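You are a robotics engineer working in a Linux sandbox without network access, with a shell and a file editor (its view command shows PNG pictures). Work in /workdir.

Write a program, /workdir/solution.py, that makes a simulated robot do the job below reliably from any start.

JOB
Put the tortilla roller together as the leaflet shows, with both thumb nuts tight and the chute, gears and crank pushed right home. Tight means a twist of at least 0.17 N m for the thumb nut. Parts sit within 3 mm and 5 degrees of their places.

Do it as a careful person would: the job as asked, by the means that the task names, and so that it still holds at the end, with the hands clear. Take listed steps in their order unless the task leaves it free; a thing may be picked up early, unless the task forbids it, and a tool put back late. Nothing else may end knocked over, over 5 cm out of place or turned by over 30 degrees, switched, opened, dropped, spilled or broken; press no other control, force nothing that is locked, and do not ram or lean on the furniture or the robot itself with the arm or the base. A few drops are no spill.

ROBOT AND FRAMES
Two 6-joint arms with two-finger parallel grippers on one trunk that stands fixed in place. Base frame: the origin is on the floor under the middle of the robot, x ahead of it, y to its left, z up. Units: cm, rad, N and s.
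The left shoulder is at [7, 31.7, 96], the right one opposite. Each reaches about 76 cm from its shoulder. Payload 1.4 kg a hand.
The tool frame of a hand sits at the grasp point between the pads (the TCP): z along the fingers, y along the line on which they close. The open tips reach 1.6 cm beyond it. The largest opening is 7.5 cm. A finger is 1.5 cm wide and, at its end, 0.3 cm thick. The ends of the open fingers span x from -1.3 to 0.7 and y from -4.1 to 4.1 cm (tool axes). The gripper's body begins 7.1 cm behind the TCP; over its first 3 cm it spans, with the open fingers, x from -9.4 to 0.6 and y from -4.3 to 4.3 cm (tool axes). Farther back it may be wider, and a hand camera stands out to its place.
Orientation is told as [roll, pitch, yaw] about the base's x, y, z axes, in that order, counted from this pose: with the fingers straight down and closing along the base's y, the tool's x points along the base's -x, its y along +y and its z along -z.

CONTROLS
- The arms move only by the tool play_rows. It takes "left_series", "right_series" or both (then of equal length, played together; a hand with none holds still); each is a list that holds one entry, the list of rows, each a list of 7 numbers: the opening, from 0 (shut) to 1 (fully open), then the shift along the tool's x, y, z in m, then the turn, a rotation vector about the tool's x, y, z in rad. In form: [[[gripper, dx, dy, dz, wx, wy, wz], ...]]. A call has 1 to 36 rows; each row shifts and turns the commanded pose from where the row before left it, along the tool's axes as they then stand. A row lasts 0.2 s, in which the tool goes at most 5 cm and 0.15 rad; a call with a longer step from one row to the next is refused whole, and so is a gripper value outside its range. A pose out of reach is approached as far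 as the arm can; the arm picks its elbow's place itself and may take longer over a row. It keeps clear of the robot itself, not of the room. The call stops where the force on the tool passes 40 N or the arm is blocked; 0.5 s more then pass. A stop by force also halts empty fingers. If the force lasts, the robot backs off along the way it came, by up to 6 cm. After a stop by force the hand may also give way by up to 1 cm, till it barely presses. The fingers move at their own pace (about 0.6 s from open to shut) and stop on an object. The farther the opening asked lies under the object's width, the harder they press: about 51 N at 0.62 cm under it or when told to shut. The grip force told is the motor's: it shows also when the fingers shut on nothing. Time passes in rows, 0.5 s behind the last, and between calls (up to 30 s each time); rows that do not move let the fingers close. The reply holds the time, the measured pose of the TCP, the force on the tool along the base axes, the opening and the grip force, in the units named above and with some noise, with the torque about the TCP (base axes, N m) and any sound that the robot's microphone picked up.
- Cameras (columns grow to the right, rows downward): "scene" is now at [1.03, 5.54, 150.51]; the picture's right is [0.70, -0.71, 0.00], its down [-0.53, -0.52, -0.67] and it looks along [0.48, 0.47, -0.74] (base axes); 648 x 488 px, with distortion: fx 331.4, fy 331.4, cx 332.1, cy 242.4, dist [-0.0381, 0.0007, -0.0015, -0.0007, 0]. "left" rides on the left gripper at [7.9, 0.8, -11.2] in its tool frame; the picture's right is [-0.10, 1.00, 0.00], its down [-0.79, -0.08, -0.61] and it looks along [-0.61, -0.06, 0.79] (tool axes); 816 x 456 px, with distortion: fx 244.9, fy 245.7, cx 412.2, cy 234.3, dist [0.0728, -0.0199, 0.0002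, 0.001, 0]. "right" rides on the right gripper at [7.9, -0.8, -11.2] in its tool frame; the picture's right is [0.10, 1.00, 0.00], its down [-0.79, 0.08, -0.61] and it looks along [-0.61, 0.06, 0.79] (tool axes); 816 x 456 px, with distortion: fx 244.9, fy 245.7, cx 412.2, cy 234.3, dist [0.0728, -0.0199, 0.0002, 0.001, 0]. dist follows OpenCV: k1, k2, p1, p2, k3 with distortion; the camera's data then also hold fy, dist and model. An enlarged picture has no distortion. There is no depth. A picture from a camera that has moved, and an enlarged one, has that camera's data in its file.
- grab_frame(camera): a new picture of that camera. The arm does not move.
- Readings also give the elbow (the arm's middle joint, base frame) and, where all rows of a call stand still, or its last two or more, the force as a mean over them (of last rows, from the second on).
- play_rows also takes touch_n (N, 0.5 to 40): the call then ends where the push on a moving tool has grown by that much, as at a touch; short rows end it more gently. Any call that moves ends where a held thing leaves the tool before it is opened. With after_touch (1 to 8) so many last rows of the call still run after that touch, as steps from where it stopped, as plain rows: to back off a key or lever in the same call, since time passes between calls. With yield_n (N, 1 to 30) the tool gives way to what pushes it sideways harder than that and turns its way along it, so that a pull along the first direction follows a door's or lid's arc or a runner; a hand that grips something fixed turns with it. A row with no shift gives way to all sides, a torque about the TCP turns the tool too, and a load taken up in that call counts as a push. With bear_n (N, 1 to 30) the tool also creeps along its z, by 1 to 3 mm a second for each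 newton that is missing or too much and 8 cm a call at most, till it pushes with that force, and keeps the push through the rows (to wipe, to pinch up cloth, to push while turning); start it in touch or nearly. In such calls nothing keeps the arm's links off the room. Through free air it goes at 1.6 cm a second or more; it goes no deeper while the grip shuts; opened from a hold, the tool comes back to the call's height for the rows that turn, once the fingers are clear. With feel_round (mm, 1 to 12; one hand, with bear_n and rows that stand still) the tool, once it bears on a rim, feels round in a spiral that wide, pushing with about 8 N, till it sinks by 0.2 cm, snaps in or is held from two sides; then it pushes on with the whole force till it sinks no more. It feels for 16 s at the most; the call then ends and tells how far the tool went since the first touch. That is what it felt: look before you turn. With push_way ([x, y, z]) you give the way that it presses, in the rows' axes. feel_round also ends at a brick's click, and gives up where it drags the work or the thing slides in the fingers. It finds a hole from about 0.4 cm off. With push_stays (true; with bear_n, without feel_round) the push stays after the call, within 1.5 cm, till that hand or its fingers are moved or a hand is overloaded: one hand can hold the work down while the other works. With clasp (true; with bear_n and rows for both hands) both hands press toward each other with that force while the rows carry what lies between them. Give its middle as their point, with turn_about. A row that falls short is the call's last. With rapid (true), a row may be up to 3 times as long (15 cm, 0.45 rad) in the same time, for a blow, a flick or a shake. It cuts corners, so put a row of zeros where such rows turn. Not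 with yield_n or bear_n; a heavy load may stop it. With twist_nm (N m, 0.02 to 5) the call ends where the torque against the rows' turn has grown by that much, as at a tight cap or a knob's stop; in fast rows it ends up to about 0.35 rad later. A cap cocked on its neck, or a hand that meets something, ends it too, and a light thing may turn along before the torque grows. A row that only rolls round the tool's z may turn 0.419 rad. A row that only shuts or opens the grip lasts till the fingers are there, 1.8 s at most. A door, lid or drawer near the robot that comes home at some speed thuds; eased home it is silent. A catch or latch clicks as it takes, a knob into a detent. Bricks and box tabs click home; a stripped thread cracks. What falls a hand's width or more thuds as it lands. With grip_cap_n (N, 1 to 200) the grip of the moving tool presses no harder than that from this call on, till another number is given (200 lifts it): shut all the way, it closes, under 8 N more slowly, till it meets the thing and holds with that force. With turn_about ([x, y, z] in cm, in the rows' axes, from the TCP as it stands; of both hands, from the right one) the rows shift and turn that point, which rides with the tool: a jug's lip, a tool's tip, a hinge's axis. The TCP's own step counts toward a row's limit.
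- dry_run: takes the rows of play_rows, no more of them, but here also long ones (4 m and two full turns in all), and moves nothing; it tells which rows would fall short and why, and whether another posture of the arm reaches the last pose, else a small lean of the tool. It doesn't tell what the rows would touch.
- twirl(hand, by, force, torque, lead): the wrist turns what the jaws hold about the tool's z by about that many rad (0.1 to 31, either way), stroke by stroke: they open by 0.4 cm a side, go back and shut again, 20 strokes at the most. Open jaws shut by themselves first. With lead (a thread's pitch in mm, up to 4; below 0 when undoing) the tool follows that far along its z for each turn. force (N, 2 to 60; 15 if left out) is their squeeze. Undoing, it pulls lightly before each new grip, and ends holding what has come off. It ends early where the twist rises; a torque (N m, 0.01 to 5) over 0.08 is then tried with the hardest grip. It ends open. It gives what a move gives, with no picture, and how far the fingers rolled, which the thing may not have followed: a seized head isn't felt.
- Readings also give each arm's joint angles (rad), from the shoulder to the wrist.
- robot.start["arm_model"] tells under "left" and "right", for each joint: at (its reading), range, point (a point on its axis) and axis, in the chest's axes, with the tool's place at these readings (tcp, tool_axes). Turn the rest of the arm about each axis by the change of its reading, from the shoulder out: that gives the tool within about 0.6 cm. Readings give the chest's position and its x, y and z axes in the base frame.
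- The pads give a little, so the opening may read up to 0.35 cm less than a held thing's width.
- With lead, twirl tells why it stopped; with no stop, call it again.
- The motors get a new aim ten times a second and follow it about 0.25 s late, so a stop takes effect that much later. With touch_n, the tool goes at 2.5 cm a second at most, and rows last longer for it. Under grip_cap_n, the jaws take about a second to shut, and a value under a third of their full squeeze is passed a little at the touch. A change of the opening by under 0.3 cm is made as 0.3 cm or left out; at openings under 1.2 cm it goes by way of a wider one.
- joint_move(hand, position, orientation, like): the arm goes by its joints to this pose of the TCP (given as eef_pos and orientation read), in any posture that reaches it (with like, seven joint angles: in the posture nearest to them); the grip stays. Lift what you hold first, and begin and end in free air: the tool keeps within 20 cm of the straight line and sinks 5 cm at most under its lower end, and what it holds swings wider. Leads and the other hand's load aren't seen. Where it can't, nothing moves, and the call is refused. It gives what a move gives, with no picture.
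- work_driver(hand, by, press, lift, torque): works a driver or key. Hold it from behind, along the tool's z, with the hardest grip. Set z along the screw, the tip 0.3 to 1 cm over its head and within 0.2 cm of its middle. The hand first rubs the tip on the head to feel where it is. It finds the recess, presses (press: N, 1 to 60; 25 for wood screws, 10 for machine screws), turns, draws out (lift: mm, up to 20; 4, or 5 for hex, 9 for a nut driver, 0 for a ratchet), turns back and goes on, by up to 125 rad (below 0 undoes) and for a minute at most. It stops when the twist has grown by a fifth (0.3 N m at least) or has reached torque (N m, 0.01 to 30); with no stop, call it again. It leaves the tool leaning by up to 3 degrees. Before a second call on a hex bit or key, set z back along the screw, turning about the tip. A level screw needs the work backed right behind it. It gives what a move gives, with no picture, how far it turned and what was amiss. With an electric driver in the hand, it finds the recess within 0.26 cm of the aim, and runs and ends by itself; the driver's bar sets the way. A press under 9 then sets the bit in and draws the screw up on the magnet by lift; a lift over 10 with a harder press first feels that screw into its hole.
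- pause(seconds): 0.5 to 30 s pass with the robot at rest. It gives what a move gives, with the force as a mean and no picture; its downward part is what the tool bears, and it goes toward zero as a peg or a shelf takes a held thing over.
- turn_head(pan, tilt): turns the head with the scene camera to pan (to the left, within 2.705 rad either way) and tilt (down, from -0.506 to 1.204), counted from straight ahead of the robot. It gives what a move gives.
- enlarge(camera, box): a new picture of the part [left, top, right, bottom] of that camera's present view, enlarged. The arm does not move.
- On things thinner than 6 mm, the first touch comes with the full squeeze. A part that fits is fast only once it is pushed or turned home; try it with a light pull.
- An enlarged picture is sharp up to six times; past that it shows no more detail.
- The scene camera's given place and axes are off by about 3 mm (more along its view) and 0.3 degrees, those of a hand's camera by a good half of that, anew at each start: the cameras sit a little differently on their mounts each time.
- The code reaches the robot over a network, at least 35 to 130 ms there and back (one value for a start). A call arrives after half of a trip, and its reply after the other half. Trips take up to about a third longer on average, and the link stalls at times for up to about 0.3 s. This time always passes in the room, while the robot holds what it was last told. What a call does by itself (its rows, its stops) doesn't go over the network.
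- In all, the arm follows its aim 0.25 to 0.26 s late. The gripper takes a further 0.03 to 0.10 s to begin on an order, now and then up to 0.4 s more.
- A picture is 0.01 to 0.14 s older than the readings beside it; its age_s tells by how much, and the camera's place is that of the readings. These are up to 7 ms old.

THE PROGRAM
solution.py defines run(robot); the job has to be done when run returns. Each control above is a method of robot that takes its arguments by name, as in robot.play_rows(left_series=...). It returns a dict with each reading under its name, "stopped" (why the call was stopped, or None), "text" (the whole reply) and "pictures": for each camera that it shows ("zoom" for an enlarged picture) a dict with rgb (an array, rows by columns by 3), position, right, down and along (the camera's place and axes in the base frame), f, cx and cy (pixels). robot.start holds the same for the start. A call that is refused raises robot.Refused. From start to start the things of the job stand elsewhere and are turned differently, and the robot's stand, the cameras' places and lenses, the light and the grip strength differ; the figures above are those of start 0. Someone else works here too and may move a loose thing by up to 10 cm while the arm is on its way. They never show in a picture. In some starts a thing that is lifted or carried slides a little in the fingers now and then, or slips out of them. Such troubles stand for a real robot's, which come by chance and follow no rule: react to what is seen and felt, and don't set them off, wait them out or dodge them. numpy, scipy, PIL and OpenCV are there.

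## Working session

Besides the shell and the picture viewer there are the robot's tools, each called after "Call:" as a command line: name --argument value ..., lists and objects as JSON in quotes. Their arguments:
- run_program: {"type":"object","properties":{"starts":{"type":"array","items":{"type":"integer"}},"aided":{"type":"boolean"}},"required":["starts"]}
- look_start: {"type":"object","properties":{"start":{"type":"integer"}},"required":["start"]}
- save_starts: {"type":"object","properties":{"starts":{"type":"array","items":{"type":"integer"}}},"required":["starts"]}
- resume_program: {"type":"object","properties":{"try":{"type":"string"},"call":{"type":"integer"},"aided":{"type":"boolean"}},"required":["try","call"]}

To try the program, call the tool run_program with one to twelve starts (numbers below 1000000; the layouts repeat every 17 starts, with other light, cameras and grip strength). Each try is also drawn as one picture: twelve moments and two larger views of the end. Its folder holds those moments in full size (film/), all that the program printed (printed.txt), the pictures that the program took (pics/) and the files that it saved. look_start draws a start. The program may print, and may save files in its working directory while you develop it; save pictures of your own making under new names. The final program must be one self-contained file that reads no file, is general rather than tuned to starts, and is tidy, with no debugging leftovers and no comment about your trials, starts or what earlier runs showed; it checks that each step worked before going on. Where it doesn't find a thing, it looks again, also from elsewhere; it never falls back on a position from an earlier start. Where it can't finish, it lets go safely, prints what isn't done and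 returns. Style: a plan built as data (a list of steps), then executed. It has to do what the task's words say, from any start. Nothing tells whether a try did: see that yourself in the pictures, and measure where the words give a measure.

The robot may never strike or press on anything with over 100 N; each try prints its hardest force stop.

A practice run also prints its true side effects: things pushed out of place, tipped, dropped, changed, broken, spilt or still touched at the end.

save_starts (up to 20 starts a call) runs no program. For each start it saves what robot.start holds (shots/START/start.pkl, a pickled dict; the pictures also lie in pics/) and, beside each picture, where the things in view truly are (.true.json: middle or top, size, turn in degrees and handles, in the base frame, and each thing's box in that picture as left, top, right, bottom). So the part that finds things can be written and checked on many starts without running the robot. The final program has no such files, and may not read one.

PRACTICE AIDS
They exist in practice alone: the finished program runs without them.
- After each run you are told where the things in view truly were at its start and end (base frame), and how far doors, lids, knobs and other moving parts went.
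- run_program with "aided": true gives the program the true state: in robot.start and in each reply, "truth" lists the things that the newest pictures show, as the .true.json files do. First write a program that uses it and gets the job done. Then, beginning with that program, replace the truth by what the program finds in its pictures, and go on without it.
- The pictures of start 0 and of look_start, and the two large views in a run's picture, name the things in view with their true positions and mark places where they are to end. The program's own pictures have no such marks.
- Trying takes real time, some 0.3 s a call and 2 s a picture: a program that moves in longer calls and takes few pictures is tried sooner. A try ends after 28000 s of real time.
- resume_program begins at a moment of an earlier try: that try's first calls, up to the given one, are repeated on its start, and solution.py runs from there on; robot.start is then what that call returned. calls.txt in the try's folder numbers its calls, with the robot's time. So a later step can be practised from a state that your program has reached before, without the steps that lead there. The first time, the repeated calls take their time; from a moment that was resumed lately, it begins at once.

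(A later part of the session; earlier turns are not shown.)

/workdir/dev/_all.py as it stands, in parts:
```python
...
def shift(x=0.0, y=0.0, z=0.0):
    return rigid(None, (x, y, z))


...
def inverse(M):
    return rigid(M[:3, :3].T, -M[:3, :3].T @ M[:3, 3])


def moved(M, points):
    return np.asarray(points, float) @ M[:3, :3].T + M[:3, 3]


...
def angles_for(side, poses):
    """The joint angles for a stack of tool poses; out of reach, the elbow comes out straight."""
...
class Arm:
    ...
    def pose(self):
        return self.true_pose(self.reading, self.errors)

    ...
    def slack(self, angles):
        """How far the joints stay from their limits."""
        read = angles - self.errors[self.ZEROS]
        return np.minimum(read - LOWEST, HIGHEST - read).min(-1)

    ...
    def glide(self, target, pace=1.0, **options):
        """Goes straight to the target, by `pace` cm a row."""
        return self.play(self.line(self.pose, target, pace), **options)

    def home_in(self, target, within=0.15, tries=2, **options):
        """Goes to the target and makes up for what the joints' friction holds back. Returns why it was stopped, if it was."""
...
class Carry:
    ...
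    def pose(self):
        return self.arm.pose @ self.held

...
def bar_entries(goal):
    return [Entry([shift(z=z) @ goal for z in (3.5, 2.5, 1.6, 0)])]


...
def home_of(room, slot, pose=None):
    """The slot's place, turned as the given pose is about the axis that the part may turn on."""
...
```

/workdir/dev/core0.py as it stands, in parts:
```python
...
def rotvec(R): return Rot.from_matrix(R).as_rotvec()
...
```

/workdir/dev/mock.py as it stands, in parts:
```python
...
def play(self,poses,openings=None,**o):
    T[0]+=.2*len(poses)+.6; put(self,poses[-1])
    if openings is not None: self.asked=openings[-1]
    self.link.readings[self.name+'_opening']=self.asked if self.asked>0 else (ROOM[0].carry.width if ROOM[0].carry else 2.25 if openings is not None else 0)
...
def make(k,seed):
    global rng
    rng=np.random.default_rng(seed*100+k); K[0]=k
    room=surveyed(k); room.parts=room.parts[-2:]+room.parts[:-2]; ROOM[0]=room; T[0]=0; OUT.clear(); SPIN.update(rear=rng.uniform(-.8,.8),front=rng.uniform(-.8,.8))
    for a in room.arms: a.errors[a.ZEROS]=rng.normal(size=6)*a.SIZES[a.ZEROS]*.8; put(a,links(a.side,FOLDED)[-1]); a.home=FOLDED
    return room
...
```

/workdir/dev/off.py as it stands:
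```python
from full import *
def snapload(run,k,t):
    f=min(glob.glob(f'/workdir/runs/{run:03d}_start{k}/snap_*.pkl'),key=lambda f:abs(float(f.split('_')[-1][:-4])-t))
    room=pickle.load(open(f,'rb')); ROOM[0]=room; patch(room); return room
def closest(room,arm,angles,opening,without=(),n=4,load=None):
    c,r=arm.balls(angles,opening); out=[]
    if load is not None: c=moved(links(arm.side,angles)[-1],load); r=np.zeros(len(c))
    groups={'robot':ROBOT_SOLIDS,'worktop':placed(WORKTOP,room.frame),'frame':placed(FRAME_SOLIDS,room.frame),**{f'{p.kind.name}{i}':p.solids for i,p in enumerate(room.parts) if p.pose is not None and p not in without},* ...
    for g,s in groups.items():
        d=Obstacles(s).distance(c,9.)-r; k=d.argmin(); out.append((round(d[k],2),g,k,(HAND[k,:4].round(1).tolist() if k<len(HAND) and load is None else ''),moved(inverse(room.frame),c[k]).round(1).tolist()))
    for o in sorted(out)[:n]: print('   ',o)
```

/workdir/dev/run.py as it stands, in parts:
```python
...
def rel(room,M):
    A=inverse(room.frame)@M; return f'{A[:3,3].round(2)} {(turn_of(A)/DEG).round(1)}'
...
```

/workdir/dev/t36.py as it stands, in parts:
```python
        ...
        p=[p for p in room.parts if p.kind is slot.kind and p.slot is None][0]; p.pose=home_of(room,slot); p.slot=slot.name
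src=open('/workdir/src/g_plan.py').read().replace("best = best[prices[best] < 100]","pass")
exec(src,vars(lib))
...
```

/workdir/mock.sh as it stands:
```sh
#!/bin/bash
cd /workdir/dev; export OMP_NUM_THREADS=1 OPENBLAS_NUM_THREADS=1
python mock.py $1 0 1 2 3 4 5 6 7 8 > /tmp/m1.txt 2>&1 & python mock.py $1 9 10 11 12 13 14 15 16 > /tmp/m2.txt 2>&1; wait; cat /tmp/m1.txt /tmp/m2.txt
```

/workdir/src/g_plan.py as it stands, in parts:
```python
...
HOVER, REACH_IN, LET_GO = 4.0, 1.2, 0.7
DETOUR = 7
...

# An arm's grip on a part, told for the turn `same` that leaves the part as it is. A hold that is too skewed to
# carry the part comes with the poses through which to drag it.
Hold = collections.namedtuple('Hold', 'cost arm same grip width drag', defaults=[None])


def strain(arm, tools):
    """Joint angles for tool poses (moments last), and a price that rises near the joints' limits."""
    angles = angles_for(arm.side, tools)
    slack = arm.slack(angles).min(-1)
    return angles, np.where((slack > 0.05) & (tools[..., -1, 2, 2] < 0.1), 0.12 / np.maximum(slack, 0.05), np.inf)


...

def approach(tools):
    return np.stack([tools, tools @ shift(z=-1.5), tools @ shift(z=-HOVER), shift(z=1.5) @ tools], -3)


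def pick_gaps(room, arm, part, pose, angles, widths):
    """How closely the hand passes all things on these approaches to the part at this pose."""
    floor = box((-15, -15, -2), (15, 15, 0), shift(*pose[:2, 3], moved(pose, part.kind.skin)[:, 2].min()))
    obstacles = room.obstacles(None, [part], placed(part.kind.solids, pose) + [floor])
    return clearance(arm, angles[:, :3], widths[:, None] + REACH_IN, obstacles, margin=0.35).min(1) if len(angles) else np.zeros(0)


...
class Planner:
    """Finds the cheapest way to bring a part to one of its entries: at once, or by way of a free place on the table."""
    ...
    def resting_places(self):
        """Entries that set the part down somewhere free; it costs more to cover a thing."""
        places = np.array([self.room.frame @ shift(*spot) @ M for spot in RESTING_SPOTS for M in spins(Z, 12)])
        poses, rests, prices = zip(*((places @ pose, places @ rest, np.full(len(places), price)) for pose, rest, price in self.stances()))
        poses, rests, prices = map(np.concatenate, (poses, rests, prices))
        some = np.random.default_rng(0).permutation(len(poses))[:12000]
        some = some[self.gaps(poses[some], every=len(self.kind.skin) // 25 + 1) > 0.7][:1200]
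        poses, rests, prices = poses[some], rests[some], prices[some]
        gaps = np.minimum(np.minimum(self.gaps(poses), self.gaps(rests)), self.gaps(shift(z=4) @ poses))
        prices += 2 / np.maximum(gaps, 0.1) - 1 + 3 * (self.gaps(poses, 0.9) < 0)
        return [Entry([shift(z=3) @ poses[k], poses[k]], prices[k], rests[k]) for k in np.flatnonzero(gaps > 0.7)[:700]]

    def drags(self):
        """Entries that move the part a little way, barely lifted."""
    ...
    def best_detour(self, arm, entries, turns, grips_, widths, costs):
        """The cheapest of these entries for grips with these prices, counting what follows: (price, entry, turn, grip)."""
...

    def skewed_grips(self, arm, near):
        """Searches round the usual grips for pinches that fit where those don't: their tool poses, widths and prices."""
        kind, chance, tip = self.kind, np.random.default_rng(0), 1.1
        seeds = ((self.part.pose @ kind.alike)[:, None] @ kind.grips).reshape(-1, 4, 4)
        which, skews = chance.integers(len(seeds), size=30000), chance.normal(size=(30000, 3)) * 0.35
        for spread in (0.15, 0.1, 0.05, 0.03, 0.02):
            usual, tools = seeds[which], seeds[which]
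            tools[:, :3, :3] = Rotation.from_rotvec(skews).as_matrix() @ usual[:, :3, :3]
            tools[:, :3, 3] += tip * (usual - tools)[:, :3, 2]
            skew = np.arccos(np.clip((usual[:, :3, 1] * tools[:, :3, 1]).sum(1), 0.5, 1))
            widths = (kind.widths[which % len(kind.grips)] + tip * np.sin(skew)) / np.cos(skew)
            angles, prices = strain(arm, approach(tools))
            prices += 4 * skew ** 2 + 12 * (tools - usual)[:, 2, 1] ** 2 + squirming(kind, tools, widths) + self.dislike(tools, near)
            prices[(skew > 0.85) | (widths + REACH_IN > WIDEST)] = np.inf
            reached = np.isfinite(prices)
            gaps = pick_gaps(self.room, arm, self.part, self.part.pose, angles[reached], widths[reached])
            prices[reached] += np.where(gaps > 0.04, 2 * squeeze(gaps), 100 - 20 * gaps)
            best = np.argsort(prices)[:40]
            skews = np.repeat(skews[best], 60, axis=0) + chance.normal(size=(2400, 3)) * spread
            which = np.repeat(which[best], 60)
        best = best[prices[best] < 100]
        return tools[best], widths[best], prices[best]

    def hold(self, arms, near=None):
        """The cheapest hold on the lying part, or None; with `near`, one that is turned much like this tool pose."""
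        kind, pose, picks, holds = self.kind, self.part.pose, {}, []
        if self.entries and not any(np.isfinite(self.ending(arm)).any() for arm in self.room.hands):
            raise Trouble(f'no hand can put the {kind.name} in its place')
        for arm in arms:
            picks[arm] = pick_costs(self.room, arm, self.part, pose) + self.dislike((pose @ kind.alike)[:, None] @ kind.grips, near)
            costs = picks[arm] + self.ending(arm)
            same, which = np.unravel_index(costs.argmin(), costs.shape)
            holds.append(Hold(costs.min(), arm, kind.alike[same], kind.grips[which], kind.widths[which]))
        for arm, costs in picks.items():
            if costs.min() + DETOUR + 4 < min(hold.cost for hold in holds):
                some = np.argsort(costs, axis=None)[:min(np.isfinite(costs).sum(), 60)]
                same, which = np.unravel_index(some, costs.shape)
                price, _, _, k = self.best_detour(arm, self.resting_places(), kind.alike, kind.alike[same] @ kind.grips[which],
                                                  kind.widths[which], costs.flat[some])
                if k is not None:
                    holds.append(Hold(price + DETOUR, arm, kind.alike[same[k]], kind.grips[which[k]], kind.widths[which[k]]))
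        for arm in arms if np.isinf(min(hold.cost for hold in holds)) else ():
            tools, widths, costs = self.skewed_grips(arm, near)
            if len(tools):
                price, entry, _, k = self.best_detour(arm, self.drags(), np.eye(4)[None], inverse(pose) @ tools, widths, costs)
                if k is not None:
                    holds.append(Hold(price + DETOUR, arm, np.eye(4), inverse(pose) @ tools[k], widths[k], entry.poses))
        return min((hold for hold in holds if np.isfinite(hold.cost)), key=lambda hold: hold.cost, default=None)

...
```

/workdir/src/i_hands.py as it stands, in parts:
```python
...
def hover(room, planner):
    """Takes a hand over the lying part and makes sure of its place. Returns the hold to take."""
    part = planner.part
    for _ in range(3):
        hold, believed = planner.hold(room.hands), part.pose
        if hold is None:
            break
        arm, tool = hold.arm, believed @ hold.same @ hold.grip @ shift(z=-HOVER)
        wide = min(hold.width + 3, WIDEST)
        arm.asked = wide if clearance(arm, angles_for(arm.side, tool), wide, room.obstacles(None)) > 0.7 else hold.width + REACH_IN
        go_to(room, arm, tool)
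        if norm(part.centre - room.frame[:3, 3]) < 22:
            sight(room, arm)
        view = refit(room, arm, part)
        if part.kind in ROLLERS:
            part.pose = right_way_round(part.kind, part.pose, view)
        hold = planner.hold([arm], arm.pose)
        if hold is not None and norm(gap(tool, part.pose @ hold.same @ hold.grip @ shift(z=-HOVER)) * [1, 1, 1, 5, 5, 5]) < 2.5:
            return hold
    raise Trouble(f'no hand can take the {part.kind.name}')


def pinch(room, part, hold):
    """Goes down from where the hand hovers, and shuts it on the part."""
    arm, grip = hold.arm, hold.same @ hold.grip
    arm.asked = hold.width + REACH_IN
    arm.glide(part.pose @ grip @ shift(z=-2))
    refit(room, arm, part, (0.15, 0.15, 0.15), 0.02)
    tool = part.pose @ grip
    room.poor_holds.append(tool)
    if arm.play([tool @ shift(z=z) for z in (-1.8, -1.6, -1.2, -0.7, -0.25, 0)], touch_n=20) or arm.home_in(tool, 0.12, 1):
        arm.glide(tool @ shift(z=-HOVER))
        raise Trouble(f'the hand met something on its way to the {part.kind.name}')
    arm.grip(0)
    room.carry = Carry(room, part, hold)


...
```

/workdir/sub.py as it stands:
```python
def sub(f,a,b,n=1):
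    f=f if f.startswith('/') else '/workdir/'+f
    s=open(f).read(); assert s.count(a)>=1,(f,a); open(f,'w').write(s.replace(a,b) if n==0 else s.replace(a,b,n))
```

```bash
cd /workdir; python - <<'E'
from sub import sub
sub('src/g_plan.py',"        prices += 2 / np.maximum(gaps, 0.1) - 1 + 3","        prices = prices + 2 / np.maximum(gaps, 0.1) - 1 + 3")
E
(time ./mock.sh 0) 2>&1 | tail -60
```

```text
 0 ch:l11 > ch:l2 pl:l2 fo:l5 ba:l2 ba:l2 nu:l1 Tl240 nu:l1 Tl240 ge:l2 ge:l8 > ge:l2 cr:l5 ho:l1 | 751s cpu 29 OK
 1 ba:l23 > ch:r2 pl:l6 fo:l5 ba:l2 
      !!"put a bearing bar on the right wall": no hand can take the bar.
      
      !!"put a bearing bar on the right wall": no hand can take the bar.
      | 213s cpu 18 FAIL
 2 nu:l23 > ch:r12 > ch:l2 [route slow 8s] pl:l5 fo:l4 ba:l2 ba:r3 nu:l1 Tl155 nu:r1 Tr125 ge:l2 ge:l3 cr:r5 ho:r1 | 752s cpu 44 OK
 3 nu:r23 > ch:r2 pl:l2 fo:l4 ba:l3 ba:r3 nu:l1 Tl135 nu:r1 Tr145 ge:l3 ge:l3 cr:r6 ho:r1 | 704s cpu 35 OK
 4 ch:r2 pl:l3 fo:l4 ba:l2 ba:l3 nu:l1 Tl155 nu:l1 Tr125 ge:l2 ge:l16 > ge:l4 cr:r5 ho:r1 | 733s cpu 36 OK
 5 ba:l23 > ch:r2 pl:l21 > pl:l1 fo:l4 ba:l2 ba:l3 nu:l1 Tl155 nu:l2 Tr125 ge:l3 ge:l2 cr:r6 ho:r1 | 751s cpu 31 OK
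 6 ch:r11 > ch:r2 pl:l20 > pl:l1 fo:l5 ba:l3 ba:r3 nu:l1 Tl145 nu:r1 Tr135 ge:l2 ge:l3 cr:r5 ho:r1 | 740s cpu 33 OK
 7 nu:l24 > ch:r2 pl:l22 > pl:l2 fo:l4 ba:l3 ba:r3 nu:l1 Tl145 nu:l1 Tr135 ge:l2 ge:l3 cr:r6 ho:r1 | 751s cpu 42 OK
 8 ba:l23 > nu:r24 > ch:r12 > ch:l3 pl:l21 > pl:l2 fo:l4 ba:l2 ba:l3 nu:l1 Tl155 nu:l1 Tr125 ge:l3 ge:l2 cr:r6 ho:r1 | 797s cpu 52 OK
 9 ba:l23 > nu:l23 > ch:r11 > ch:l2 pl:l2 fo:l4 ba:l2 ba:r3 nu:l1 Tl155 nu:r2 Tr125 ge:l2 ge:l3 cr:r5 ho:r2 | 766s cpu 39 OK
10 ch:r2 [route slow 8s] pl:l10 fo:l4 ba:l2 ba:l3 nu:l1 Tl155 nu:l1 Tr125 ge:l2 ge:l2 cr:r6 ho:r1 | 710s cpu 25 OK
11 ch:r12 > ch:l2 pl:l3 fo:l4 ba:l3 ba:r3 > ba:r3 nu:l1 Tl155 nu:l1 Tr125 ge:l2 ge:l7 cr:r7 ho:r1 | 737s cpu 20 OK
12 nu:l24 > nu:l24 > ch:r12 > ch:l2 pl:l3 fo:l4 ba:l3 ba:l14~ ba:l6 > ba:l3 nu:l1 Tl145 nu:l1 Tl115 ge:l3 ge:l2 cr:r6 ho:r1 | 808s cpu 64 OK
13 ba:l23 > ch:r2 pl:l23~ pl:l6 fo:l4 ba:l3 ba:r13~ ba:r4 nu:l1 Tl145 nu:r1 Tr155 ge:l3 ge:l2 cr:r6 ho:r1 | 783s cpu 47 OK
14 ch:r2 pl:l21 > pl:l1 fo:l4 ba:l3 ba:r83~ ba:r33~ ba:r12 > ba:l3 > ba:l3 > ba:l3 nu:l1 Tl155 nu:l1 Tr125 ge:l3 ge:l3 cr:r5 ho:r1 | 834s cpu 48 OK
15 ba:l23 > ch:r11 > ch:l2 [route slow 7s] pl:l7 fo:l4 ba:l2 ba:l13~ ba:l4 > ba:l3 nu:l1 Tl155 nu:l1 Tr125 ge:l3 ge:l3 cr:r6 ho:r1 | 806s cpu 46 OK
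16 ch:r2 pl:l2 fo:l5 ba:l3 ba:r12 > ba:l3 nu:l1 Tl155 nu:l1 Tr125 ge:l2 ge:l3 cr:r5 ho:r1 | 725s cpu 21 OK

real	5m29.555s
user	10m29.844s
sys	0m4.017s
```

```bash
cd /workdir; cat src/e_arm.py
```

```text
# ---------------------------------------------------------------- the arms

SIDES = {'left': 1, 'right': -1}
WIDEST = 7.5
UPPER_ARM, FOREARM, FOREARM_BEND, WRIST_LINK = 26.405, 25.22, 0.2397, 7.4
WRIST_TO_TCP = np.array([4.44, 0, 16.62])
JOINT_AXES = (2, 1, 1, 1, 0, 2)
JOINT_STEPS = ((2, 0, 0), (0, 0, UPPER_ARM), (-FOREARM * np.sin(FOREARM_BEND), 0, FOREARM * np.cos(FOREARM_BEND)),
               (0, 0, WRIST_LINK), (0, 0, 0), WRIST_TO_TCP)
LOWEST = np.array([-2.5, -1.536, FOREARM_BEND + 0.2, -1.536, -1.536, -2.059])
HIGHEST = np.array([2.5, 2.059, 3.054, 1.536, 1.536, 2.059])
JOINT_LEVERS = np.array([45, 45, 35, 22, 17, 12])
LINK_BALLS = ([(2, (0, 0, 0), 5.5), (3, (0, 0, 0), 5.2), (4, (0, 0, 0), 4.0), (4, (-5.5, 0, 0), 4.6)]
              + [(2, np.multiply(JOINT_STEPS[2], share), 4.8) for share in (0.25, 0.5, 0.75)])
LINK_RADII = np.array([ball[2] for ball in LINK_BALLS])


def links(side, angles):
    """The poses of the six links and of the tool, for a stack of joint angles."""
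    angles = np.asarray(angles, float)
    M, poses = shift(6, 30 * side, 96), []
    for k, axis in enumerate(JOINT_AXES):
        a, b = (axis + 1) % 3, (axis + 2) % 3
        joint = np.tile(np.eye(4), angles.shape[:-1] + (1, 1))
        joint[..., a, a] = joint[..., b, b] = np.cos(angles[..., k])
        joint[..., b, a], joint[..., a, b] = np.sin(angles[..., k]), -np.sin(angles[..., k])
        poses.append(M @ joint)
        M = poses[-1] @ shift(*JOINT_STEPS[k])
    return poses + [M]


def angles_for(side, poses):
    """The joint angles for a stack of tool poses; out of reach, the elbow comes out straight."""
    R = poses[..., :3, :3]
    wrist = poses[..., :3, 3] - R @ WRIST_TO_TCP - [6, 30 * side, 96]
    swing = np.arctan2(wrist[..., 1], wrist[..., 0])
    cos, sin = np.cos(swing)[..., None], np.sin(swing)[..., None]
    outward, across = cos * R[..., 0, :] + sin * R[..., 1, :], cos * R[..., 1, :] - sin * R[..., 0, :]
    pitch = np.arctan2(outward[..., 2], R[..., 2, 2]) % (2 * np.pi)
    reach = np.hypot(wrist[..., 0], wrist[..., 1]) - 2 - WRIST_LINK * np.sin(pitch)
    height = wrist[..., 2] - WRIST_LINK * np.cos(pitch)
    fold = np.arccos(np.clip((reach ** 2 + height ** 2 - UPPER_ARM ** 2 - FOREARM ** 2) / (2 * UPPER_ARM * FOREARM), -1, 1))
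    shoulder = np.arctan2(reach, height) - np.arctan2(FOREARM * np.sin(fold), UPPER_ARM + FOREARM * np.cos(fold))
    return np.stack([swing, shoulder, fold + FOREARM_BEND, pitch - shoulder - fold - FOREARM_BEND,
                     np.arcsin(np.clip(-across[..., 2], -1, 1)), np.arctan2(across[..., 0], across[..., 1])], -1)


def eased(count):
    """Shares of a way, from its first step to its end, that start and stop gently."""
    pace = np.minimum(np.minimum(np.arange(1, count + 1), np.arange(count, 0, -1)), 3)
    return np.cumsum(pace) / pace.sum()


def zoom_box(view, points, least):
    pixels = view.project(points)
    low, high = np.clip(pixels.min(0), 0, view.size), np.clip(pixels.max(0), 0, view.size)
    half = view.size / 2 * np.clip(((high - low) / view.size).max(), least, 1)
    middle = np.clip((low + high) / 2, half, view.size - half)
    return [int(round(v)) for v in (*(middle - half), *(middle + half))]


class Link:
    """The robot's controls, and its newest readings."""

    def __init__(self, robot):
        self.robot, self.readings = robot, dict(robot.start)

    def call(self, control, **arguments):
        reply = getattr(self.robot, control)(**arguments)
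        self.readings.update(reply)
        return reply


class Arm:
    """One arm, steered by where its hand truly is. The errors of its readings are learnt from its camera's views
    of the frame: those of its stand, of its joints' zeros, their sag, and their play, which moving renews."""

    STAND, ZEROS, SAG, PLAY, WOBBLE = slice(0, 6), slice(6, 12), slice(12, 14), slice(14, 20), slice(20, 26)
    SIZES = np.array([0.3, 0.3, 0.2, 0.003, 0.003, 0.005, 0.015, 0.035, 0.035, 0.035, 0.035, 0.05, 0.008, 0.008]
                     + [0.0015, 0.003, 0.003, 0.004, 0.006, 0.008] + [0.03] * 3 + [0.001] * 3)
    BACKLASH = 0.0021
    TRAIL = np.array([0.0008, 0.0015, 0.0015, 0.003, 0.003, 0.0026])

    def __init__(self, link, name):
        self.link, self.name, self.side = link, name, SIDES[name]
        self.errors, self.spread = np.zeros(len(self.SIZES)), np.diag(self.SIZES ** 2)
        self.lens = View(link.robot.start['pictures'][name])
        self.mount = inverse(self.reading) @ self.lens.pose
        self.eye = self.mount[:3, 3]
        self.asked, self.lag, self.ways = self.opening, 0.0, np.zeros(6)
        self.home = self.angles

    def told(self, what):
        return self.link.readings[f'{self.name}_{what}']

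    @property
    def reading(self):
        return rigid(Rotation.from_euler('xyz', self.told('orientation')).as_matrix() * [-1, 1, -1], self.told('eef_pos'))

    @property
    def opening(self):
        return self.told('opening')

    @property
    def force(self):
        return np.array(self.told('wrist_force'), float)

    @property
    def pose(self):
        return self.true_pose(self.reading, self.errors)

    @property
    def angles(self):
        return angles_for(self.side, self.pose)

    def true_pose(self, reading, errors):
        angles = angles_for(self.side, reading)
        upper, lower = np.sin(angles[1]), np.sin(angles[1] + angles[2] - FOREARM_BEND)
        angles = angles + errors[self.ZEROS] + errors[self.PLAY]
        angles[:3] += [self.lag, *errors[self.SAG] * [upper + lower - 1.5, lower - 1]]
        return nudge(errors[self.STAND], (50, 0, TABLE)) @ links(self.side, angles)[-1] @ nudge(errors[self.WOBBLE])

    def reading_for(self, pose):
        reading = pose
        for _ in range(4):
            reading = reading @ inverse(self.true_pose(reading, self.errors)) @ pose
        return reading

    def slack(self, angles):
        """How far the joints stay from their limits."""
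        read = angles - self.errors[self.ZEROS]
        return np.minimum(read - LOWEST, HIGHEST - read).min(-1)

    def balls(self, angles, opening):
        """Centres and radii of the balls that fill the hand and the forearm, for a stack of joint angles."""
        poses = links(self.side, angles)
        hand = HAND[:, :3] + np.multiply.outer(np.multiply.outer(opening, HAND[:, 4] / 2), Y)
        hand = hand @ np.swapaxes(poses[-1][..., :3, :3], -1, -2) + poses[-1][..., None, :3, 3]
        rest = np.stack([poses[k][..., :3, :] @ np.append(point, 1) for k, point, _ in LINK_BALLS], -2)
        return np.concatenate([hand, rest], -2), np.concatenate([HAND[:, 3], LINK_RADII])

    def silhouette(self, angles, opening):
        """The same balls with those of the upper arm, for one set of joint angles."""
        centres, radii = self.balls(angles, opening)
        upper_arm = np.linspace(*(M[:3, 3] for M in links(self.side, angles)[1:3]), 6)
        return np.vstack([centres, upper_arm]), np.append(radii, np.full(6, 5.0))

    def solids(self):
        centres, radii = self.balls(self.angles, self.opening)
        hand = [box((-9.5, -6.5, -15), (0.7, 6.5, FINGER_END), self.pose), box((0, -2.5, -14.5), (10.5, 2.5, -10), self.pose)]
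        return hand + [rod(r, -r, r, at=shift(*c)) for c, r in zip(centres[len(HAND):], radii[len(HAND):])]

    # ---- seeing

    def look(self, points, least=0.17):
        """A picture of these points, taken anew if the arm had not come to rest."""
        for _ in range(3):
            self.lens.pose, eye = self.pose @ self.mount, moved(self.reading, self.eye)
            picture = self.link.call('enlarge', camera=self.name, box=zoom_box(self.lens, points, least))['pictures']['zoom']
            if norm(picture['position'] - eye) < 0.1:
                break
            self.grip(self.asked)
        return View(picture, self.lens.pose, [(hand_shape(self.opening), self.pose)])

    def check_mount(self):
        """Finds how the camera sits, from the fingers that it sees."""
        fingers = hand_shape(self.opening, with_body=False)
        view = self.look(moved(self.pose, corners((-3, -5.5, -5), (1, 5.5, 3))))
        view.pose, view.blocked_by = self.mount, []
        fit = Fit(fingers, np.eye(4), [view], leeway(np.eye(4), 0.18, 0.003))
        if fit.match > 0.4:
            self.mount = inverse(fit.pose) @ self.mount

    def camera_rates(self, errors, pivot):
        """How the camera's pose changes, as a twist about the pivot, with each error."""
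        reading = self.reading
        back = inverse(self.true_pose(reading, errors))
        changes = [self.true_pose(reading, errors + step) @ back for step in np.diag(self.SIZES) * 0.01]
        return np.array([np.concatenate([moved(M, pivot) - pivot, turn_of(M)]) for M in changes]).T / (self.SIZES * 0.01)

    def doubt(self, pivot):
        rates = self.camera_rates(self.errors, pivot)
        return np.linalg.cholesky(rates @ self.spread @ rates.T)

    def learn(self, pose, spread, pivot):
        """Takes in a measured pose of the tool, whose own errors are twists about the pivot."""
        errors = self.errors
        for _ in range(3):
            rates = self.camera_rates(errors, pivot)
            M = pose @ inverse(self.true_pose(self.reading, errors))
            miss = np.concatenate([moved(M, pivot) - pivot, turn_of(M)]) + rates @ (errors - self.errors)
            gain = self.spread @ rates.T @ np.linalg.inv(rates @ self.spread @ rates.T + spread)
            errors = self.errors + gain @ miss
        self.errors, self.spread = errors, self.spread - gain @ rates @ self.spread
        self.spread = (self.spread + self.spread.T) / 2

    def forget(self, travel):
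        keep = np.ones(len(self.SIZES))
        keep[self.PLAY] = np.exp(-travel / 0.3 - travel.max() / 1.5)
        keep[self.WOBBLE] = 0.7 * np.exp(-travel.max() / 0.1)
        self.errors = self.errors * keep
        self.spread = self.spread * np.outer(keep, keep) + np.diag((1 - keep ** 2) * self.SIZES ** 2)

    # ---- moving

    def play(self, poses, openings=None, **options):
        """Plays one row for each of these true poses, leading each joint by as much as it trails.
        Returns why it stopped early, if it did."""
        openings = [self.asked] * len(poses) if openings is None else openings
        angles = angles_for(self.side, np.array([self.pose, *poses]))
        self.forget(np.abs(np.diff(angles, axis=0)).sum(0))
        targets, rows, first_ways = [self.reading], [], self.ways
        for pose, step in zip(poses, np.diff(angles, axis=0)):
            self.ways = np.sign(step) + (self.ways - np.sign(step)) * np.exp(-np.abs(step) / 0.005)
            if abs(step[0]) > 0.0008:
                self.lag = -self.BACKLASH * np.sign(step[0])
            aim = angles_for(self.side, self.reading_for(pose))
            targets.append(links(self.side, aim + self.TRAIL * (self.ways - first_ways))[-1])
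        for start, end, opening in zip(targets, targets[1:], openings):
            step = inverse(start) @ end
            count = int(max(norm(step[:3, 3]) / 4.9, norm(turn_of(step)) / 0.147) / (3 if options.get('rapid') else 1)) + 1
            for k in range(count):
                part = inverse(between(start, end, k / count)) @ between(start, end, (k + 1) / count)
                rows.append([float(np.clip(opening / WIDEST, 0, 1)), *map(float, part[:3, 3] / 100), *map(float, turn_of(part))])
        for first in range(0, len(rows), 36):
            self.asked = rows[first:first + 36][-1][0] * WIDEST
            stopped = self.link.call('play_rows', **{self.name + '_series': [rows[first:first + 36]]}, **options)['stopped']
            if stopped:
                return stopped
        overshoot = angles_for(self.side, self.reading)[0] - aim[0]
        if overshoot * self.lag > 0:
            self.lag = np.clip(self.lag - overshoot / 2, -self.BACKLASH, self.BACKLASH)
        return None

    def line(self, start, end, pace):
        twist = gap(start, end)
        count = int(np.ceil(max(norm(twist[:3]) / pace, norm(twist[3:]) / min(pace / 15, 0.12), 0.1)))
        return [between(start, end, share) for share in eased(count + 2 * (count > 2))]

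    def glide(self, target, pace=1.0, **options):
        """Goes straight to the target, by `pace` cm a row."""
        return self.play(self.line(self.pose, target, pace), **options)

    def home_in(self, target, within=0.15, tries=2, **options):
        """Goes to the target and makes up for what the joints' friction holds back. Returns why it was stopped, if it was."""
        for _ in range(tries):
            miss = gap(self.pose, target)
            if norm(miss[:3]) < within and norm(miss[3:]) < within / 6:
                break
            if stopped := self.glide(target, **options):
                return stopped
        return None

    def follow(self, corners_, pace=3.5):
        """Goes through these joint angles."""
        fine = np.concatenate([np.linspace(a, b, 40) for a, b in zip(corners_, corners_[1:])])
        tools = links(self.side, fine)[-1]
        shifts = np.linalg.norm(np.diff(tools[:, :3, 3], axis=0), axis=1) / pace
        turns = np.linalg.norm(np.diff(tools[:, :3, :3], axis=0), axis=(1, 2)) / np.sqrt(2) / 0.13
        marks = np.append(0, np.cumsum(np.maximum(shifts, turns) + 1e-9))
        steps = eased(int(marks[-1]) + 3) * marks[-1]
        return self.play(links(self.side, np.stack([np.interp(steps, marks, column) for column in fine.T], 1))[-1])

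    def bear(self, way, force, rows=6, **options):
        """Creeps along the way till the tool pushes with this force."""
        step = np.diff(angles_for(self.side, np.array([self.pose, shift(*way) @ self.pose])), axis=0)[0]
        self.forget(np.abs(step))
        self.ways, self.lag = np.tanh(step / 0.005), -self.BACKLASH * np.tanh(step[0] / 0.005)
        return self.link.call('play_rows', **{self.name + '_series': [[[self.asked / WIDEST] + [0.0] * 6] * rows]}, bear_n=force,
                              push_way=[float(v) for v in way @ self.pose[:3, :3]], **options)['stopped']

    def grip(self, opening, **options):
        self.asked = float(np.clip(opening, 0, WIDEST))
        rows = [[self.asked / WIDEST] + [0.0] * 6] * 2
        self.link.call('play_rows', **{self.name + '_series': [rows]}, **options)


class Head:
    """The scene camera, turned toward the work."""

    def __init__(self, link):
        self.link, self.correction = link, np.eye(4)
        self.lens = View(link.robot.start['pictures']['scene'])

    def face(self, point):
        way = point - self.lens.pose[:3, 3]
        self.link.call('turn_head', pan=float(np.arctan2(way[1], way[0])), tilt=float(min(np.arctan2(-way[2], norm(way[:2])), 1.2)))
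        self.lens, self.correction = View(self.link.call('grab_frame', camera='scene')['pictures']['scene']), np.eye(4)

    def correct(self, motion):
        self.correction, self.lens.pose = motion @ self.correction, motion @ self.lens.pose

    def look(self, points, least=0.17):
        picture = self.link.call('enlarge', camera='scene', box=zoom_box(self.lens, points, least))['pictures']['zoom']
        return View(picture, self.correction @ camera_pose(picture))
```

```bash
cd /workdir; python - <<'E'
from sub import sub
sub('src/g_plan.py','''# An arm's grip on a part, told for the turn `same` that leaves the part as it is. A hold that is too skewed to
# carry the part comes with the poses through which to drag it.
Hold = collections.namedtuple('Hold', 'cost arm same grip width drag', defaults=[None])
''','''# An arm's grip on a part, told for the turn `same` that leaves the part as it is, and the side (tool axes) from which
# the hand comes. A hold that is too skewed to carry the part comes with the poses through which to drag it.
Hold = collections.namedtuple('Hold', 'cost arm same grip width side drag', defaults=[-Z, None])
''')
sub('src/g_plan.py','''def approach(tools):
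    return np.stack([tools, tools @ shift(z=-1.5), tools @ shift(z=-HOVER), shift(z=1.5) @ tools], -3)


def pick_gaps(room, arm, part, pose, angles, widths):''','''def approach(tools, sides=-Z):
    stages = np.stack([tools, tools, tools, shift(z=1.5) @ tools], -3)
    stages[..., :3, 3] += np.array([0, 1.5, HOVER, 0])[:, None] * (tools[..., :3, :3] @ sides[..., None])[..., None, :, 0]
    return stages


def pick_gaps(room, arm, part, pose, angles, widths, margin=0.35):''')
sub('src/g_plan.py',"obstacles, margin=0.35).min(1)","obstacles, margin=margin).min(1)")
sub('src/g_plan.py','''    def skewed_grips(self, arm, near):
        """Searches round the usual grips for pinches that fit where those don't: their tool poses, widths and prices."""''','''    def skewed_grips(self, arm, near, margin):
        """Searches round the usual grips for pinches that fit where those don't: their tool poses, widths, sides and prices."""''')
sub('src/g_plan.py',"chance.normal(size=(30000, 3)) * 0.35","chance.normal(size=(30000, 4)) * (0.35, 0.35, 0.35, 0.6)")
sub('src/g_plan.py',"Rotation.from_rotvec(skews).as_matrix() @ usual","Rotation.from_rotvec(skews[:, :3]).as_matrix() @ usual")
sub('src/g_plan.py','''            angles, prices = strain(arm, approach(tools))
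            prices += 4 * skew ** 2''','''            sides = np.outer(np.sin(skews[:, 3]), X) - np.outer(np.cos(skews[:, 3]), Z)
            angles, prices = strain(arm, approach(tools, sides))
            prices += skews[:, 3] ** 2 + 4 * skew ** 2''')
sub('src/g_plan.py',"angles[reached], widths[reached])\n            prices[reached]","angles[reached], widths[reached], margin)\n            prices[reached]")
sub('src/g_plan.py',"chance.normal(size=(2400, 3)) * spread","chance.normal(size=(2400, 4)) * spread")
sub('src/g_plan.py',"        return tools[best], widths[best], prices[best]","        return tools[best], widths[best], sides[best], prices[best]")
sub('src/g_plan.py','''        for arm in arms if np.isinf(min(hold.cost for hold in holds)) else ():
            tools, widths, costs = self.skewed_grips(arm, near)
            if len(tools):
                price, entry, _, k = self.best_detour(arm, self.drags(), np.eye(4)[None], inverse(pose) @ tools, widths, costs)
                if k is not None:
                    holds.append(Hold(price + DETOUR, arm, np.eye(4), inverse(pose) @ tools[k], widths[k], entry.poses))
''','''        for margin in (0.35, 0):
            for arm in arms if np.isinf(min(hold.cost for hold in holds)) else ():
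                tools, widths, sides, costs = self.skewed_grips(arm, near, margin)
                if len(tools):
                    price, entry, _, k = self.best_detour(arm, self.drags(), np.eye(4)[None], inverse(pose) @ tools, widths, costs)
                    if k is not None:
                        holds.append(Hold(price + DETOUR, arm, np.eye(4), inverse(pose) @ tools[k], widths[k], sides[k], entry.poses))
''')
sub('src/i_hands.py',"hold.same @ hold.grip @ shift(z=-HOVER)\n        wide","hold.same @ hold.grip @ shift(*HOVER * hold.side)\n        wide")
sub('src/i_hands.py',"part.pose @ hold.same @ hold.grip @ shift(z=-HOVER)) *","part.pose @ hold.same @ hold.grip @ shift(*HOVER * hold.side)) *")
sub('src/i_hands.py',"arm.glide(part.pose @ grip @ shift(z=-2))","arm.glide(part.pose @ grip @ shift(*2 * hold.side))")
sub('src/i_hands.py','''    if arm.play([tool @ shift(z=z) for z in (-1.8, -1.6, -1.2, -0.7, -0.25, 0)], touch_n=20) or arm.home_in(tool, 0.12, 1):
        arm.glide(tool @ shift(z=-HOVER))''','''    if arm.play([tool @ shift(*far * hold.side) for far in (1.8, 1.6, 1.2, 0.7, 0.25, 0)], touch_n=20) or arm.home_in(tool, 0.12, 1):
        arm.glide(tool @ shift(*HOVER * hold.side))''')
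E
cat > dev/x15.py <<'E'
from mock import *
k=int(sys.argv[1])
room=make(k,0); room.hands=list(room.arms)
bars=[p for p in room.parts if p.kind is BAR]
for b in bars: print(rel(room,b.pose))
bar=max(bars,key=lambda b:(inverse(room.frame)@b.pose)[1,3])
pl=Planner(room,bar,bar_entries(home_of(room,RIGHT_WALL)))
for m in (.35,0,-.3):
  for arm in room.arms:
    t=time.time(); tools,w,s,c=pl.skewed_grips(arm,None,m)
    print(m,arm.name,len(tools),round(time.time()-t,1))
    if len(tools):
        T=inverse(room.frame)@tools[0]; print('  ',c[0],T[:3,3],T[:3,2],T[:3,1],w[0],s[0],angles_for(arm.side,tools[0]),arm.slack(angles_for(arm.side,tools[0])))
E
cd dev; OMP_NUM_THREADS=1 python x15.py 1;  OMP_NUM_THREADS=1 python x15.py 14
```

```text
[ 0.84 13.95  0.01] [  0.    0.  -70.9]
[ -5.11 -18.36  -0.02] [  0.1   0.  -27.9]
0.35 left 0 1.7
0.35 right 0 2.1
0 left 0 1.4
0 right 0 1.7
-0.3 left 40 1.6
   4.0034738254309605 [-0.046 13.439  2.281] [ 0.686  0.417 -0.597] [-0.426  0.895  0.136] 2.0226737670395534 [-0.85  -0.    -0.526] [-0.234  1.415  0.596  0.374  0.608  0.714] 0.13060795687272742
-0.3 right 0 1.7
[ 7.6  11.46  0.12] [ -1.7   1.1 -61.6]
[ 14.74 -15.97  -0.03] [   0.     0.1 -121.6]
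0.35 left 0 2.4
0.35 right 0 1.5
0 left 0 2.3
0 right 0 1.3
-0.3 left 0 1.9
-0.3 right 0 1.7
```

```bash
cd /workdir; sed -n 1,74p src/c_models.py; ls shots/1/pics
```

```text
# ---------------------------------------------------------------- the machine and its parts
# The machine's axes: origin on the table between the studs, x to the crank's side, y to the back, z up.

TABLE, BOARD_TOP = 74.0, 0.8
BASE_TOP, AXLE_HEIGHT, WALL_TOP, STUD_TOP = 1.2, 9.5, 11.2, 13.4
WALL_X, STUD_X, AXLE_Y, ROD_Y, ROD_Z = 7.7, 7.8, 2.1, 5.42, 10.0
LEFT_END, RIGHT_END = 10.6, 11.0
TOOTH, RIDGE, FINGER_END = 2 * np.pi / 28, 2 * np.pi / 18, 1.55


def mirrored(half):
    half = np.array(half, float)
    return np.vstack([half, half[::-1] * [-1, 1]])


def spins(axis, count):
    return [turn(axis, 2 * np.pi * k / count) for k in range(count)]


def frame_shape():
    wall = mirrored([(7.2, BASE_TOP), (6.41, 10.8), (6.0, WALL_TOP), (AXLE_Y + 0.79, WALL_TOP), (AXLE_Y + 0.645, 10.82),
                     *circle(0.645, 9, (AXLE_Y, 9.51), 0, -np.pi), (AXLE_Y - 0.645, 10.82), (AXLE_Y - 0.79, WALL_TOP)])
    window = np.vstack([circle(1.61, 9, (k * 2.17, 4.58), -k * np.pi / 2, np.pi) for k in (1, -1)])
    bends = [(8.21, 9.22), (-8.21, 9.22), (-8.21, -9.22), (8.21, -9.22)]
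    rings = [level(np.vstack([circle(radius, 4, centre, k * np.pi / 2, np.pi / 2) for k, centre in enumerate(bends)]), z)
             for radius, z in ((0.19, 0.06), (0.27, 0.25), (0.27, 0.93), (0.19, 1.12), (0.02, BASE_TOP))]
    solids = [loft(rings, crease=180), block((-6.9, 6.2, BASE_TOP), (6.9, 6.78, 2.35))]
    for k in (-1, 1):
        solids += [prism(wall, k * WALL_X - 0.8, k * WALL_X + 0.8, [window], at=ALONG_X),
                   lathe([(0.39, -6.9), (0.39, 6.9)], 16, (k * ROD_Y, ROD_Z), at=ALONG_X, paint='any'),
                   lathe([(0.27, WALL_TOP), (0.27, 13.25), (0.17, STUD_TOP)], 16, (k * STUD_X, 0), crease=180, paint='any')]
        solids += [lathe([(0.54, BASE_TOP), (0.38, 1.4)], 16, (k * 6.0, y), crease=180) for y in (-8.4, 8.4)]
    return Shape(*solids, paint='green')


def frame_solids():
    solids = [box((-8.5, -9.5, 0), (8.5, 9.5, BASE_TOP)), box((-6.9, 6.2, 0), (6.9, 6.8, 2.4))]
    for k in (-1, 1):
        x = k * WALL_X
        solids += [box((x - 0.8, -7.19, 0), (x + 0.8, 7.19, 5)), box((x - 0.8, -6.9, 5), (x + 0.8, 6.9, 8.9)),
                   box((x - 0.8, -6.55, 8.9), (x + 0.8, 6.55, WALL_TOP)),
                   rod(0.4, -6.9, 6.9, (k * ROD_Y, ROD_Z), ALONG_X), rod(0.3, WALL_TOP, STUD_TOP, (k * STUD_X, 0))]
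    return solids


def grips(point, closing, approach, width, depths, tilts=range(-70, 71, 10), cost=0.0):
    """Ways to pinch a point: (the tool's pose, the width held, how poor a hold it is)."""
    found = []
    for depth in depths:
        for tilt in tilts:
            z = rotation(np.multiply(closing, tilt * DEG)) @ approach
            for y in (np.array(closing, float), np.negative(closing)):
                pose = rigid(np.array([np.cross(y, z), y, z]).T, point) @ shift(0.35 * depth - 0.06, 0, depth - FINGER_END)
                found.append((pose, width, cost + 0.5 * (max(depths) - depth)))
    return found


def all_round(ways, turns):
    return [(M @ pose, width, cost) for M in turns for pose, width, cost in ways]


class Kind:
    """A kind of part: its looks, its bulk, how it can be held and can lie, and which turns leave it the same."""

    def __init__(self, name, colour, shape, solids, ways, rests, alike=(np.eye(4),), axle=None):
        self.name, self.colour, self.shape, self.solids, self.alike, self.axle = name, colour, shape, solids, np.array(alike), axle
        self.skin = skin(solids)
        self.core = np.array([moved(M, share * half * (np.arange(3) == half.argmax())) for M, half, _ in solids for share in (-0.6, 0, 0.6)])
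        self.middle, self.size = (shape.low + shape.high) / 2, (shape.high - shape.low).max()
        self.grips, self.widths, self.costs = (np.array([way[k] for way in ways]) for k in range(3))
        self.rests = [self.grounded(M) for M in rests]

000_left.json
000_left.png
000_left.true.json
000_right.json
000_right.png
000_right.true.json
000_scene.json
000_scene.png
000_scene.true.json
```

Call:
look_start --start 1

```text
time: 0.0
left_eef_pos: [29.45, 15.51, 101.74]
left_orientation: [-0.009, 0.005, -0.003]
left_wrist_force: [-0.1, 0.0, -0.4]
left_wrist_torque: [0.0, 0.03, -0.02]
left_opening: 7.51
left_gripper_force: 0.1
left_joint angles: [0.476, 0.171, 0.0, 1.492, 1.478, 1.56, 0.473]
left_elbow: [11.81, 27.0, 122.02]
right_eef_pos: [26.71, -5.86, 101.72]
right_orientation: [0.004, -0.002, 0.002]
right_wrist_force: [-1.3, -0.5, -0.4]
right_wrist_torque: [-0.01, 0.05, 0.03]
right_opening: 7.51
right_gripper_force: 0.0
right_joint angles: [0.764, 0.305, 0.0, 1.323, 1.51, 1.569, 0.763]
right_elbow: [13.21, -23.12, 121.2]
chest position: [-0.01, 0.01, 95.99]
chest axes: [[1.0, 0.0, 0.0], [0.0, 1.0, 0.0], [0.0, 0.0, 1.0]]
head pan, tilt: [0.077, 1.007]
pictures: runs/046_start1/pics/000_scene.png, runs/046_start1/pics/000_right.png, runs/046_start1/pics/000_left.png
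```

View /workdir/runs/046_start1/pics/000_scene.png

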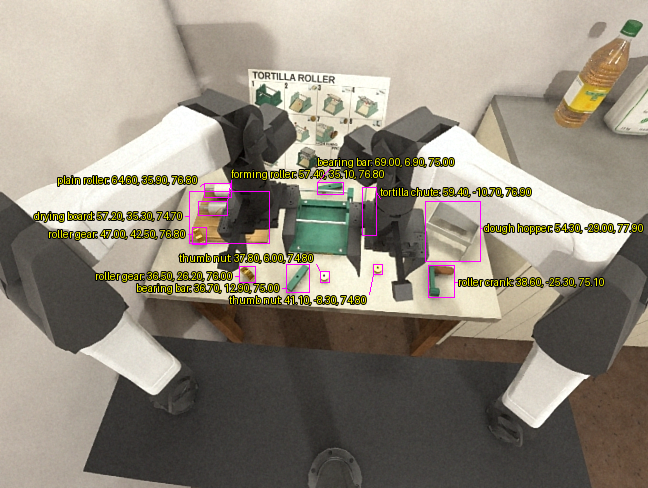

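```bash
cd /workdir; cat > dev/x16.py <<'E'
from mock import *
from off import closest
k=int(sys.argv[1])
room=make(k,int(sys.argv[2])); room.hands=list(room.arms)
bars=[p for p in room.parts if p.kind is BAR]
bar=max(bars,key=lambda b:(inverse(room.frame)@b.pose)[1,3])
room.parts=[p for p in room.parts if p is bar or p.kind in (LEAFLET,BOARD,HOPPER,CRANK,GEAR,NUT)]
kind=BAR; tip=1.1
for arm in room.arms:
  for least in (.05,.02):
    chance=np.random.default_rng(0)
    n=40000
    # params: y along bar, height, rotvec(3), side
    seeds=((bar.pose @ kind.alike)[:, None] @ kind.grips).reshape(-1, 4, 4)
    which=chance.integers(len(seeds),size=n); P=chance.normal(size=(n,6))*[.35,.35,.35,.6,.3,.1]
    for spread in (.2,.15,.1,.1,.05,.05,.03,.02,.02,.01):
        usual,tools=seeds[which],seeds[which]
        tools[:,:3,:3]=Rotation.from_rotvec(P[:,:3]).as_matrix()@usual[:,:3,:3]
        tools[:,:3,3]+=tip*(usual-tools)[:,:3,2]+np.clip(P[:,4:5],-.6,.6)*bar.pose[:3,1]+np.clip(P[:,5:6],-.2,.1)*Z
        skew=np.arccos(np.clip((usual[:,:3,1]*tools[:,:3,1]).sum(1),.5,1))
        widths=(kind.widths[which%len(kind.grips)]+tip*np.sin(skew))/np.cos(skew)
        sides=np.outer(np.sin(P[:,3]),X)-np.outer(np.cos(P[:,3]),Z)
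        ang=angles_for(arm.side,approach(tools,sides)); slack=arm.slack(ang).min(1)
        ok=(slack>least)&(skew<.85)
        g=np.full(len(P),-9.); g[ok]=pick_gaps(room,arm,bar,bar.pose,ang[ok],widths[ok],0)
        best=np.argsort(-g)[:40]; B=best[0]
        res=(g[B],tools[B],ang[B],widths[B],skew[B],sides[B],slack[B])
        P=np.repeat(P[best],60,0)+chance.normal(size=(2400,6))*spread*(np.arange(2400)%60>0)[:,None]; which=np.repeat(which[best],60)
    T=inverse(room.frame)@res[1]; print(arm.name,least,'gap',round(res[0],2),T[:3,3],T[:3,2],T[:3,1],'w',round(res[3],2),'skew',round(res[4],2),res[5],round(res[6],2),res[2][0], 'contact',moved(inverse(bar.pose)@res[1],(0,0,1.1)))
    if res[0]>-1: closest(room,arm,res[2][0],res[3]+REACH_IN,n=3)
E
cd dev; OMP_NUM_THREADS=1 python x16.py 1 0 & cd /workdir/dev; OMP_NUM_THREADS=1 python x16.py 14 0 > /tmp/o14; wait; cat /tmp/o14
```

```text
left 0.05 gap 0.17 [-1.618 12.846  2.35 ] [ 0.682  0.46  -0.569] [-0.708  0.611 -0.354] w 3.03 skew 0.63 [-0.679 -0.    -0.734] 0.07 [-0.175  1.431  0.594  0.33   0.633  0.087] contact [-0.    -1.811  1.712]
    (np.float64(0.18), 'frame', np.int64(106), [0.0, 0.0, -12.6, 1.6], [-10.2, 7.0, 9.5])
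    (np.float64(0.38), 'bar2', np.int64(25), [0.3, 0.4, -0.4, 0.3], [-3.7, 14.0, 1.4])
    (np.float64(0.48), 'worktop', np.int64(105), [8.5, 0.0, -12.2, 2.8], [-11.5, 1.8, 3.0])
left 0.02 gap 0.19 [-1.749 12.795  2.356] [ 0.675  0.464 -0.574] [-0.714  0.605 -0.351] w 3.05 skew 0.63 [-0.72  -0.    -0.694] 0.04 [-0.175  1.42   0.613  0.324  0.625  0.086] contact [ 0.    -1.957  1.712]
    (np.float64(0.2), 'frame', np.int64(106), [0.0, 0.0, -12.6, 1.6], [-10.3, 7.0, 9.6])
    (np.float64(0.44), 'bar2', np.int64(17), [0.4, 0.3, 0.4, 0.2], [-3.3, 14.2, 1.0])
    (np.float64(0.56), 'worktop', np.int64(3), [0.5, 0.2, 1.4, 0.1], [-2.5, 14.5, 0.4])
right 0.05 gap -1.48 [ 1.994 13.11   2.184] [-0.379  0.766 -0.519] [-0.016 -0.566 -0.824] w 1.97 skew 0.6 [-0.379 -0.    -0.925] 0.17 [ 0.609  1.514  0.61  -0.002  0.129 -1.222] contact [0.232 0.695 1.6  ]
right 0.02 gap -1.48 [ 1.994 13.144  2.184] [-0.379  0.736 -0.561] [ 0.038 -0.594 -0.804] w 2.06 skew 0.64 [-0.379 -0.    -0.925] 0.06 [ 0.605  1.551  0.499  0.122  0.108 -1.256] contact [0.232 0.695 1.554]
left 0.05 gap -0.72 [3.815 9.683 2.441] [ 0.775  0.17  -0.609] [-0.013  0.967  0.254] w 2.76 skew 0.54 [-0.688 -0.    -0.726] 0.08 [-0.27   1.43   0.518  0.655  0.782  1.191] contact [-0.    -3.395  1.538]
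    (np.float64(-0.72), 'frame', np.int64(95), [-3.1, -1.1, -8.3, 1.6], [-0.6, 6.6, 9.5])
    (np.float64(0.55), 'bar2', np.int64(1), [-0.5, 0.2, 1.4, 0.1], [5.2, 11.9, 2.5])
    (np.float64(0.85), 'worktop', np.int64(2), [0.5, -0.2, 1.4, 0.1], [4.7, 7.9, 0.7])
left 0.02 gap -0.72 [ 4.528 10.027  2.439] [ 0.741  0.19  -0.645] [0.026 0.951 0.309] w 2.94 skew 0.6 [-0.723 -0.    -0.691] 0.03 [-0.295  1.443  0.477  0.675  0.716  1.239] contact [-0.    -2.626  1.523]
    (np.float64(-0.72), 'frame', np.int64(95), [-3.1, -1.1, -8.3, 1.6], [0.4, 6.6, 9.6])
    (np.float64(0.58), 'bar2', np.int64(1), [-0.5, 0.2, 1.4, 0.1], [6.0, 12.3, 2.5])
    (np.float64(0.67), 'worktop', np.int64(2), [0.5, -0.2, 1.4, 0.1], [5.2, 8.3, 0.5])
right 0.05 gap 0.53 [10.226 12.103  2.653] [-0.778  0.286 -0.559] [-0.094 -0.934 -0.346] w 3.21 skew 0.68 [-0.497 -0.    -0.868] 0.05 [ 0.319  1.437  0.565  0.392 -0.702 -1.036] contact [-0.     1.94   1.987]
    (np.float64(0.53), 'bar2', np.int64(1), [-0.5, 0.2, 1.4, 0.1], [8.6, 10.2, 1.4])
    (np.float64(0.57), 'worktop', np.int64(105), [8.5, 0.0, -12.2, 2.8], [25.0, 10.5, 3.1])
    (np.float64(0.6), 'frame', np.int64(1), [-0.5, 0.2, 1.4, 0.1], [8.6, 10.2, 1.4])
right 0.02 gap 0.47 [10.058 12.027  2.782] [-0.624  0.355 -0.696] [0.136 0.926 0.351] w 3.37 skew 0.72 [-0.714 -0.    -0.7  ] 0.02 [ 0.26   1.514  0.535  0.464 -0.532  2.023] contact [-0.     1.943  1.966]
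    (np.float64(0.47), 'bar2', np.int64(2), [0.5, -0.2, 1.4, 0.1], [8.5, 10.2, 1.2])
    (np.float64(0.49), 'frame', np.int64(8), [0.4, -0.2, 1.0, 0.2], [8.8, 10.0, 1.5])
    (np.float64(0.79), 'worktop', np.int64(0), [-0.5, -0.2, 1.4, 0.1], [9.2, 10.3, 0.6])
```

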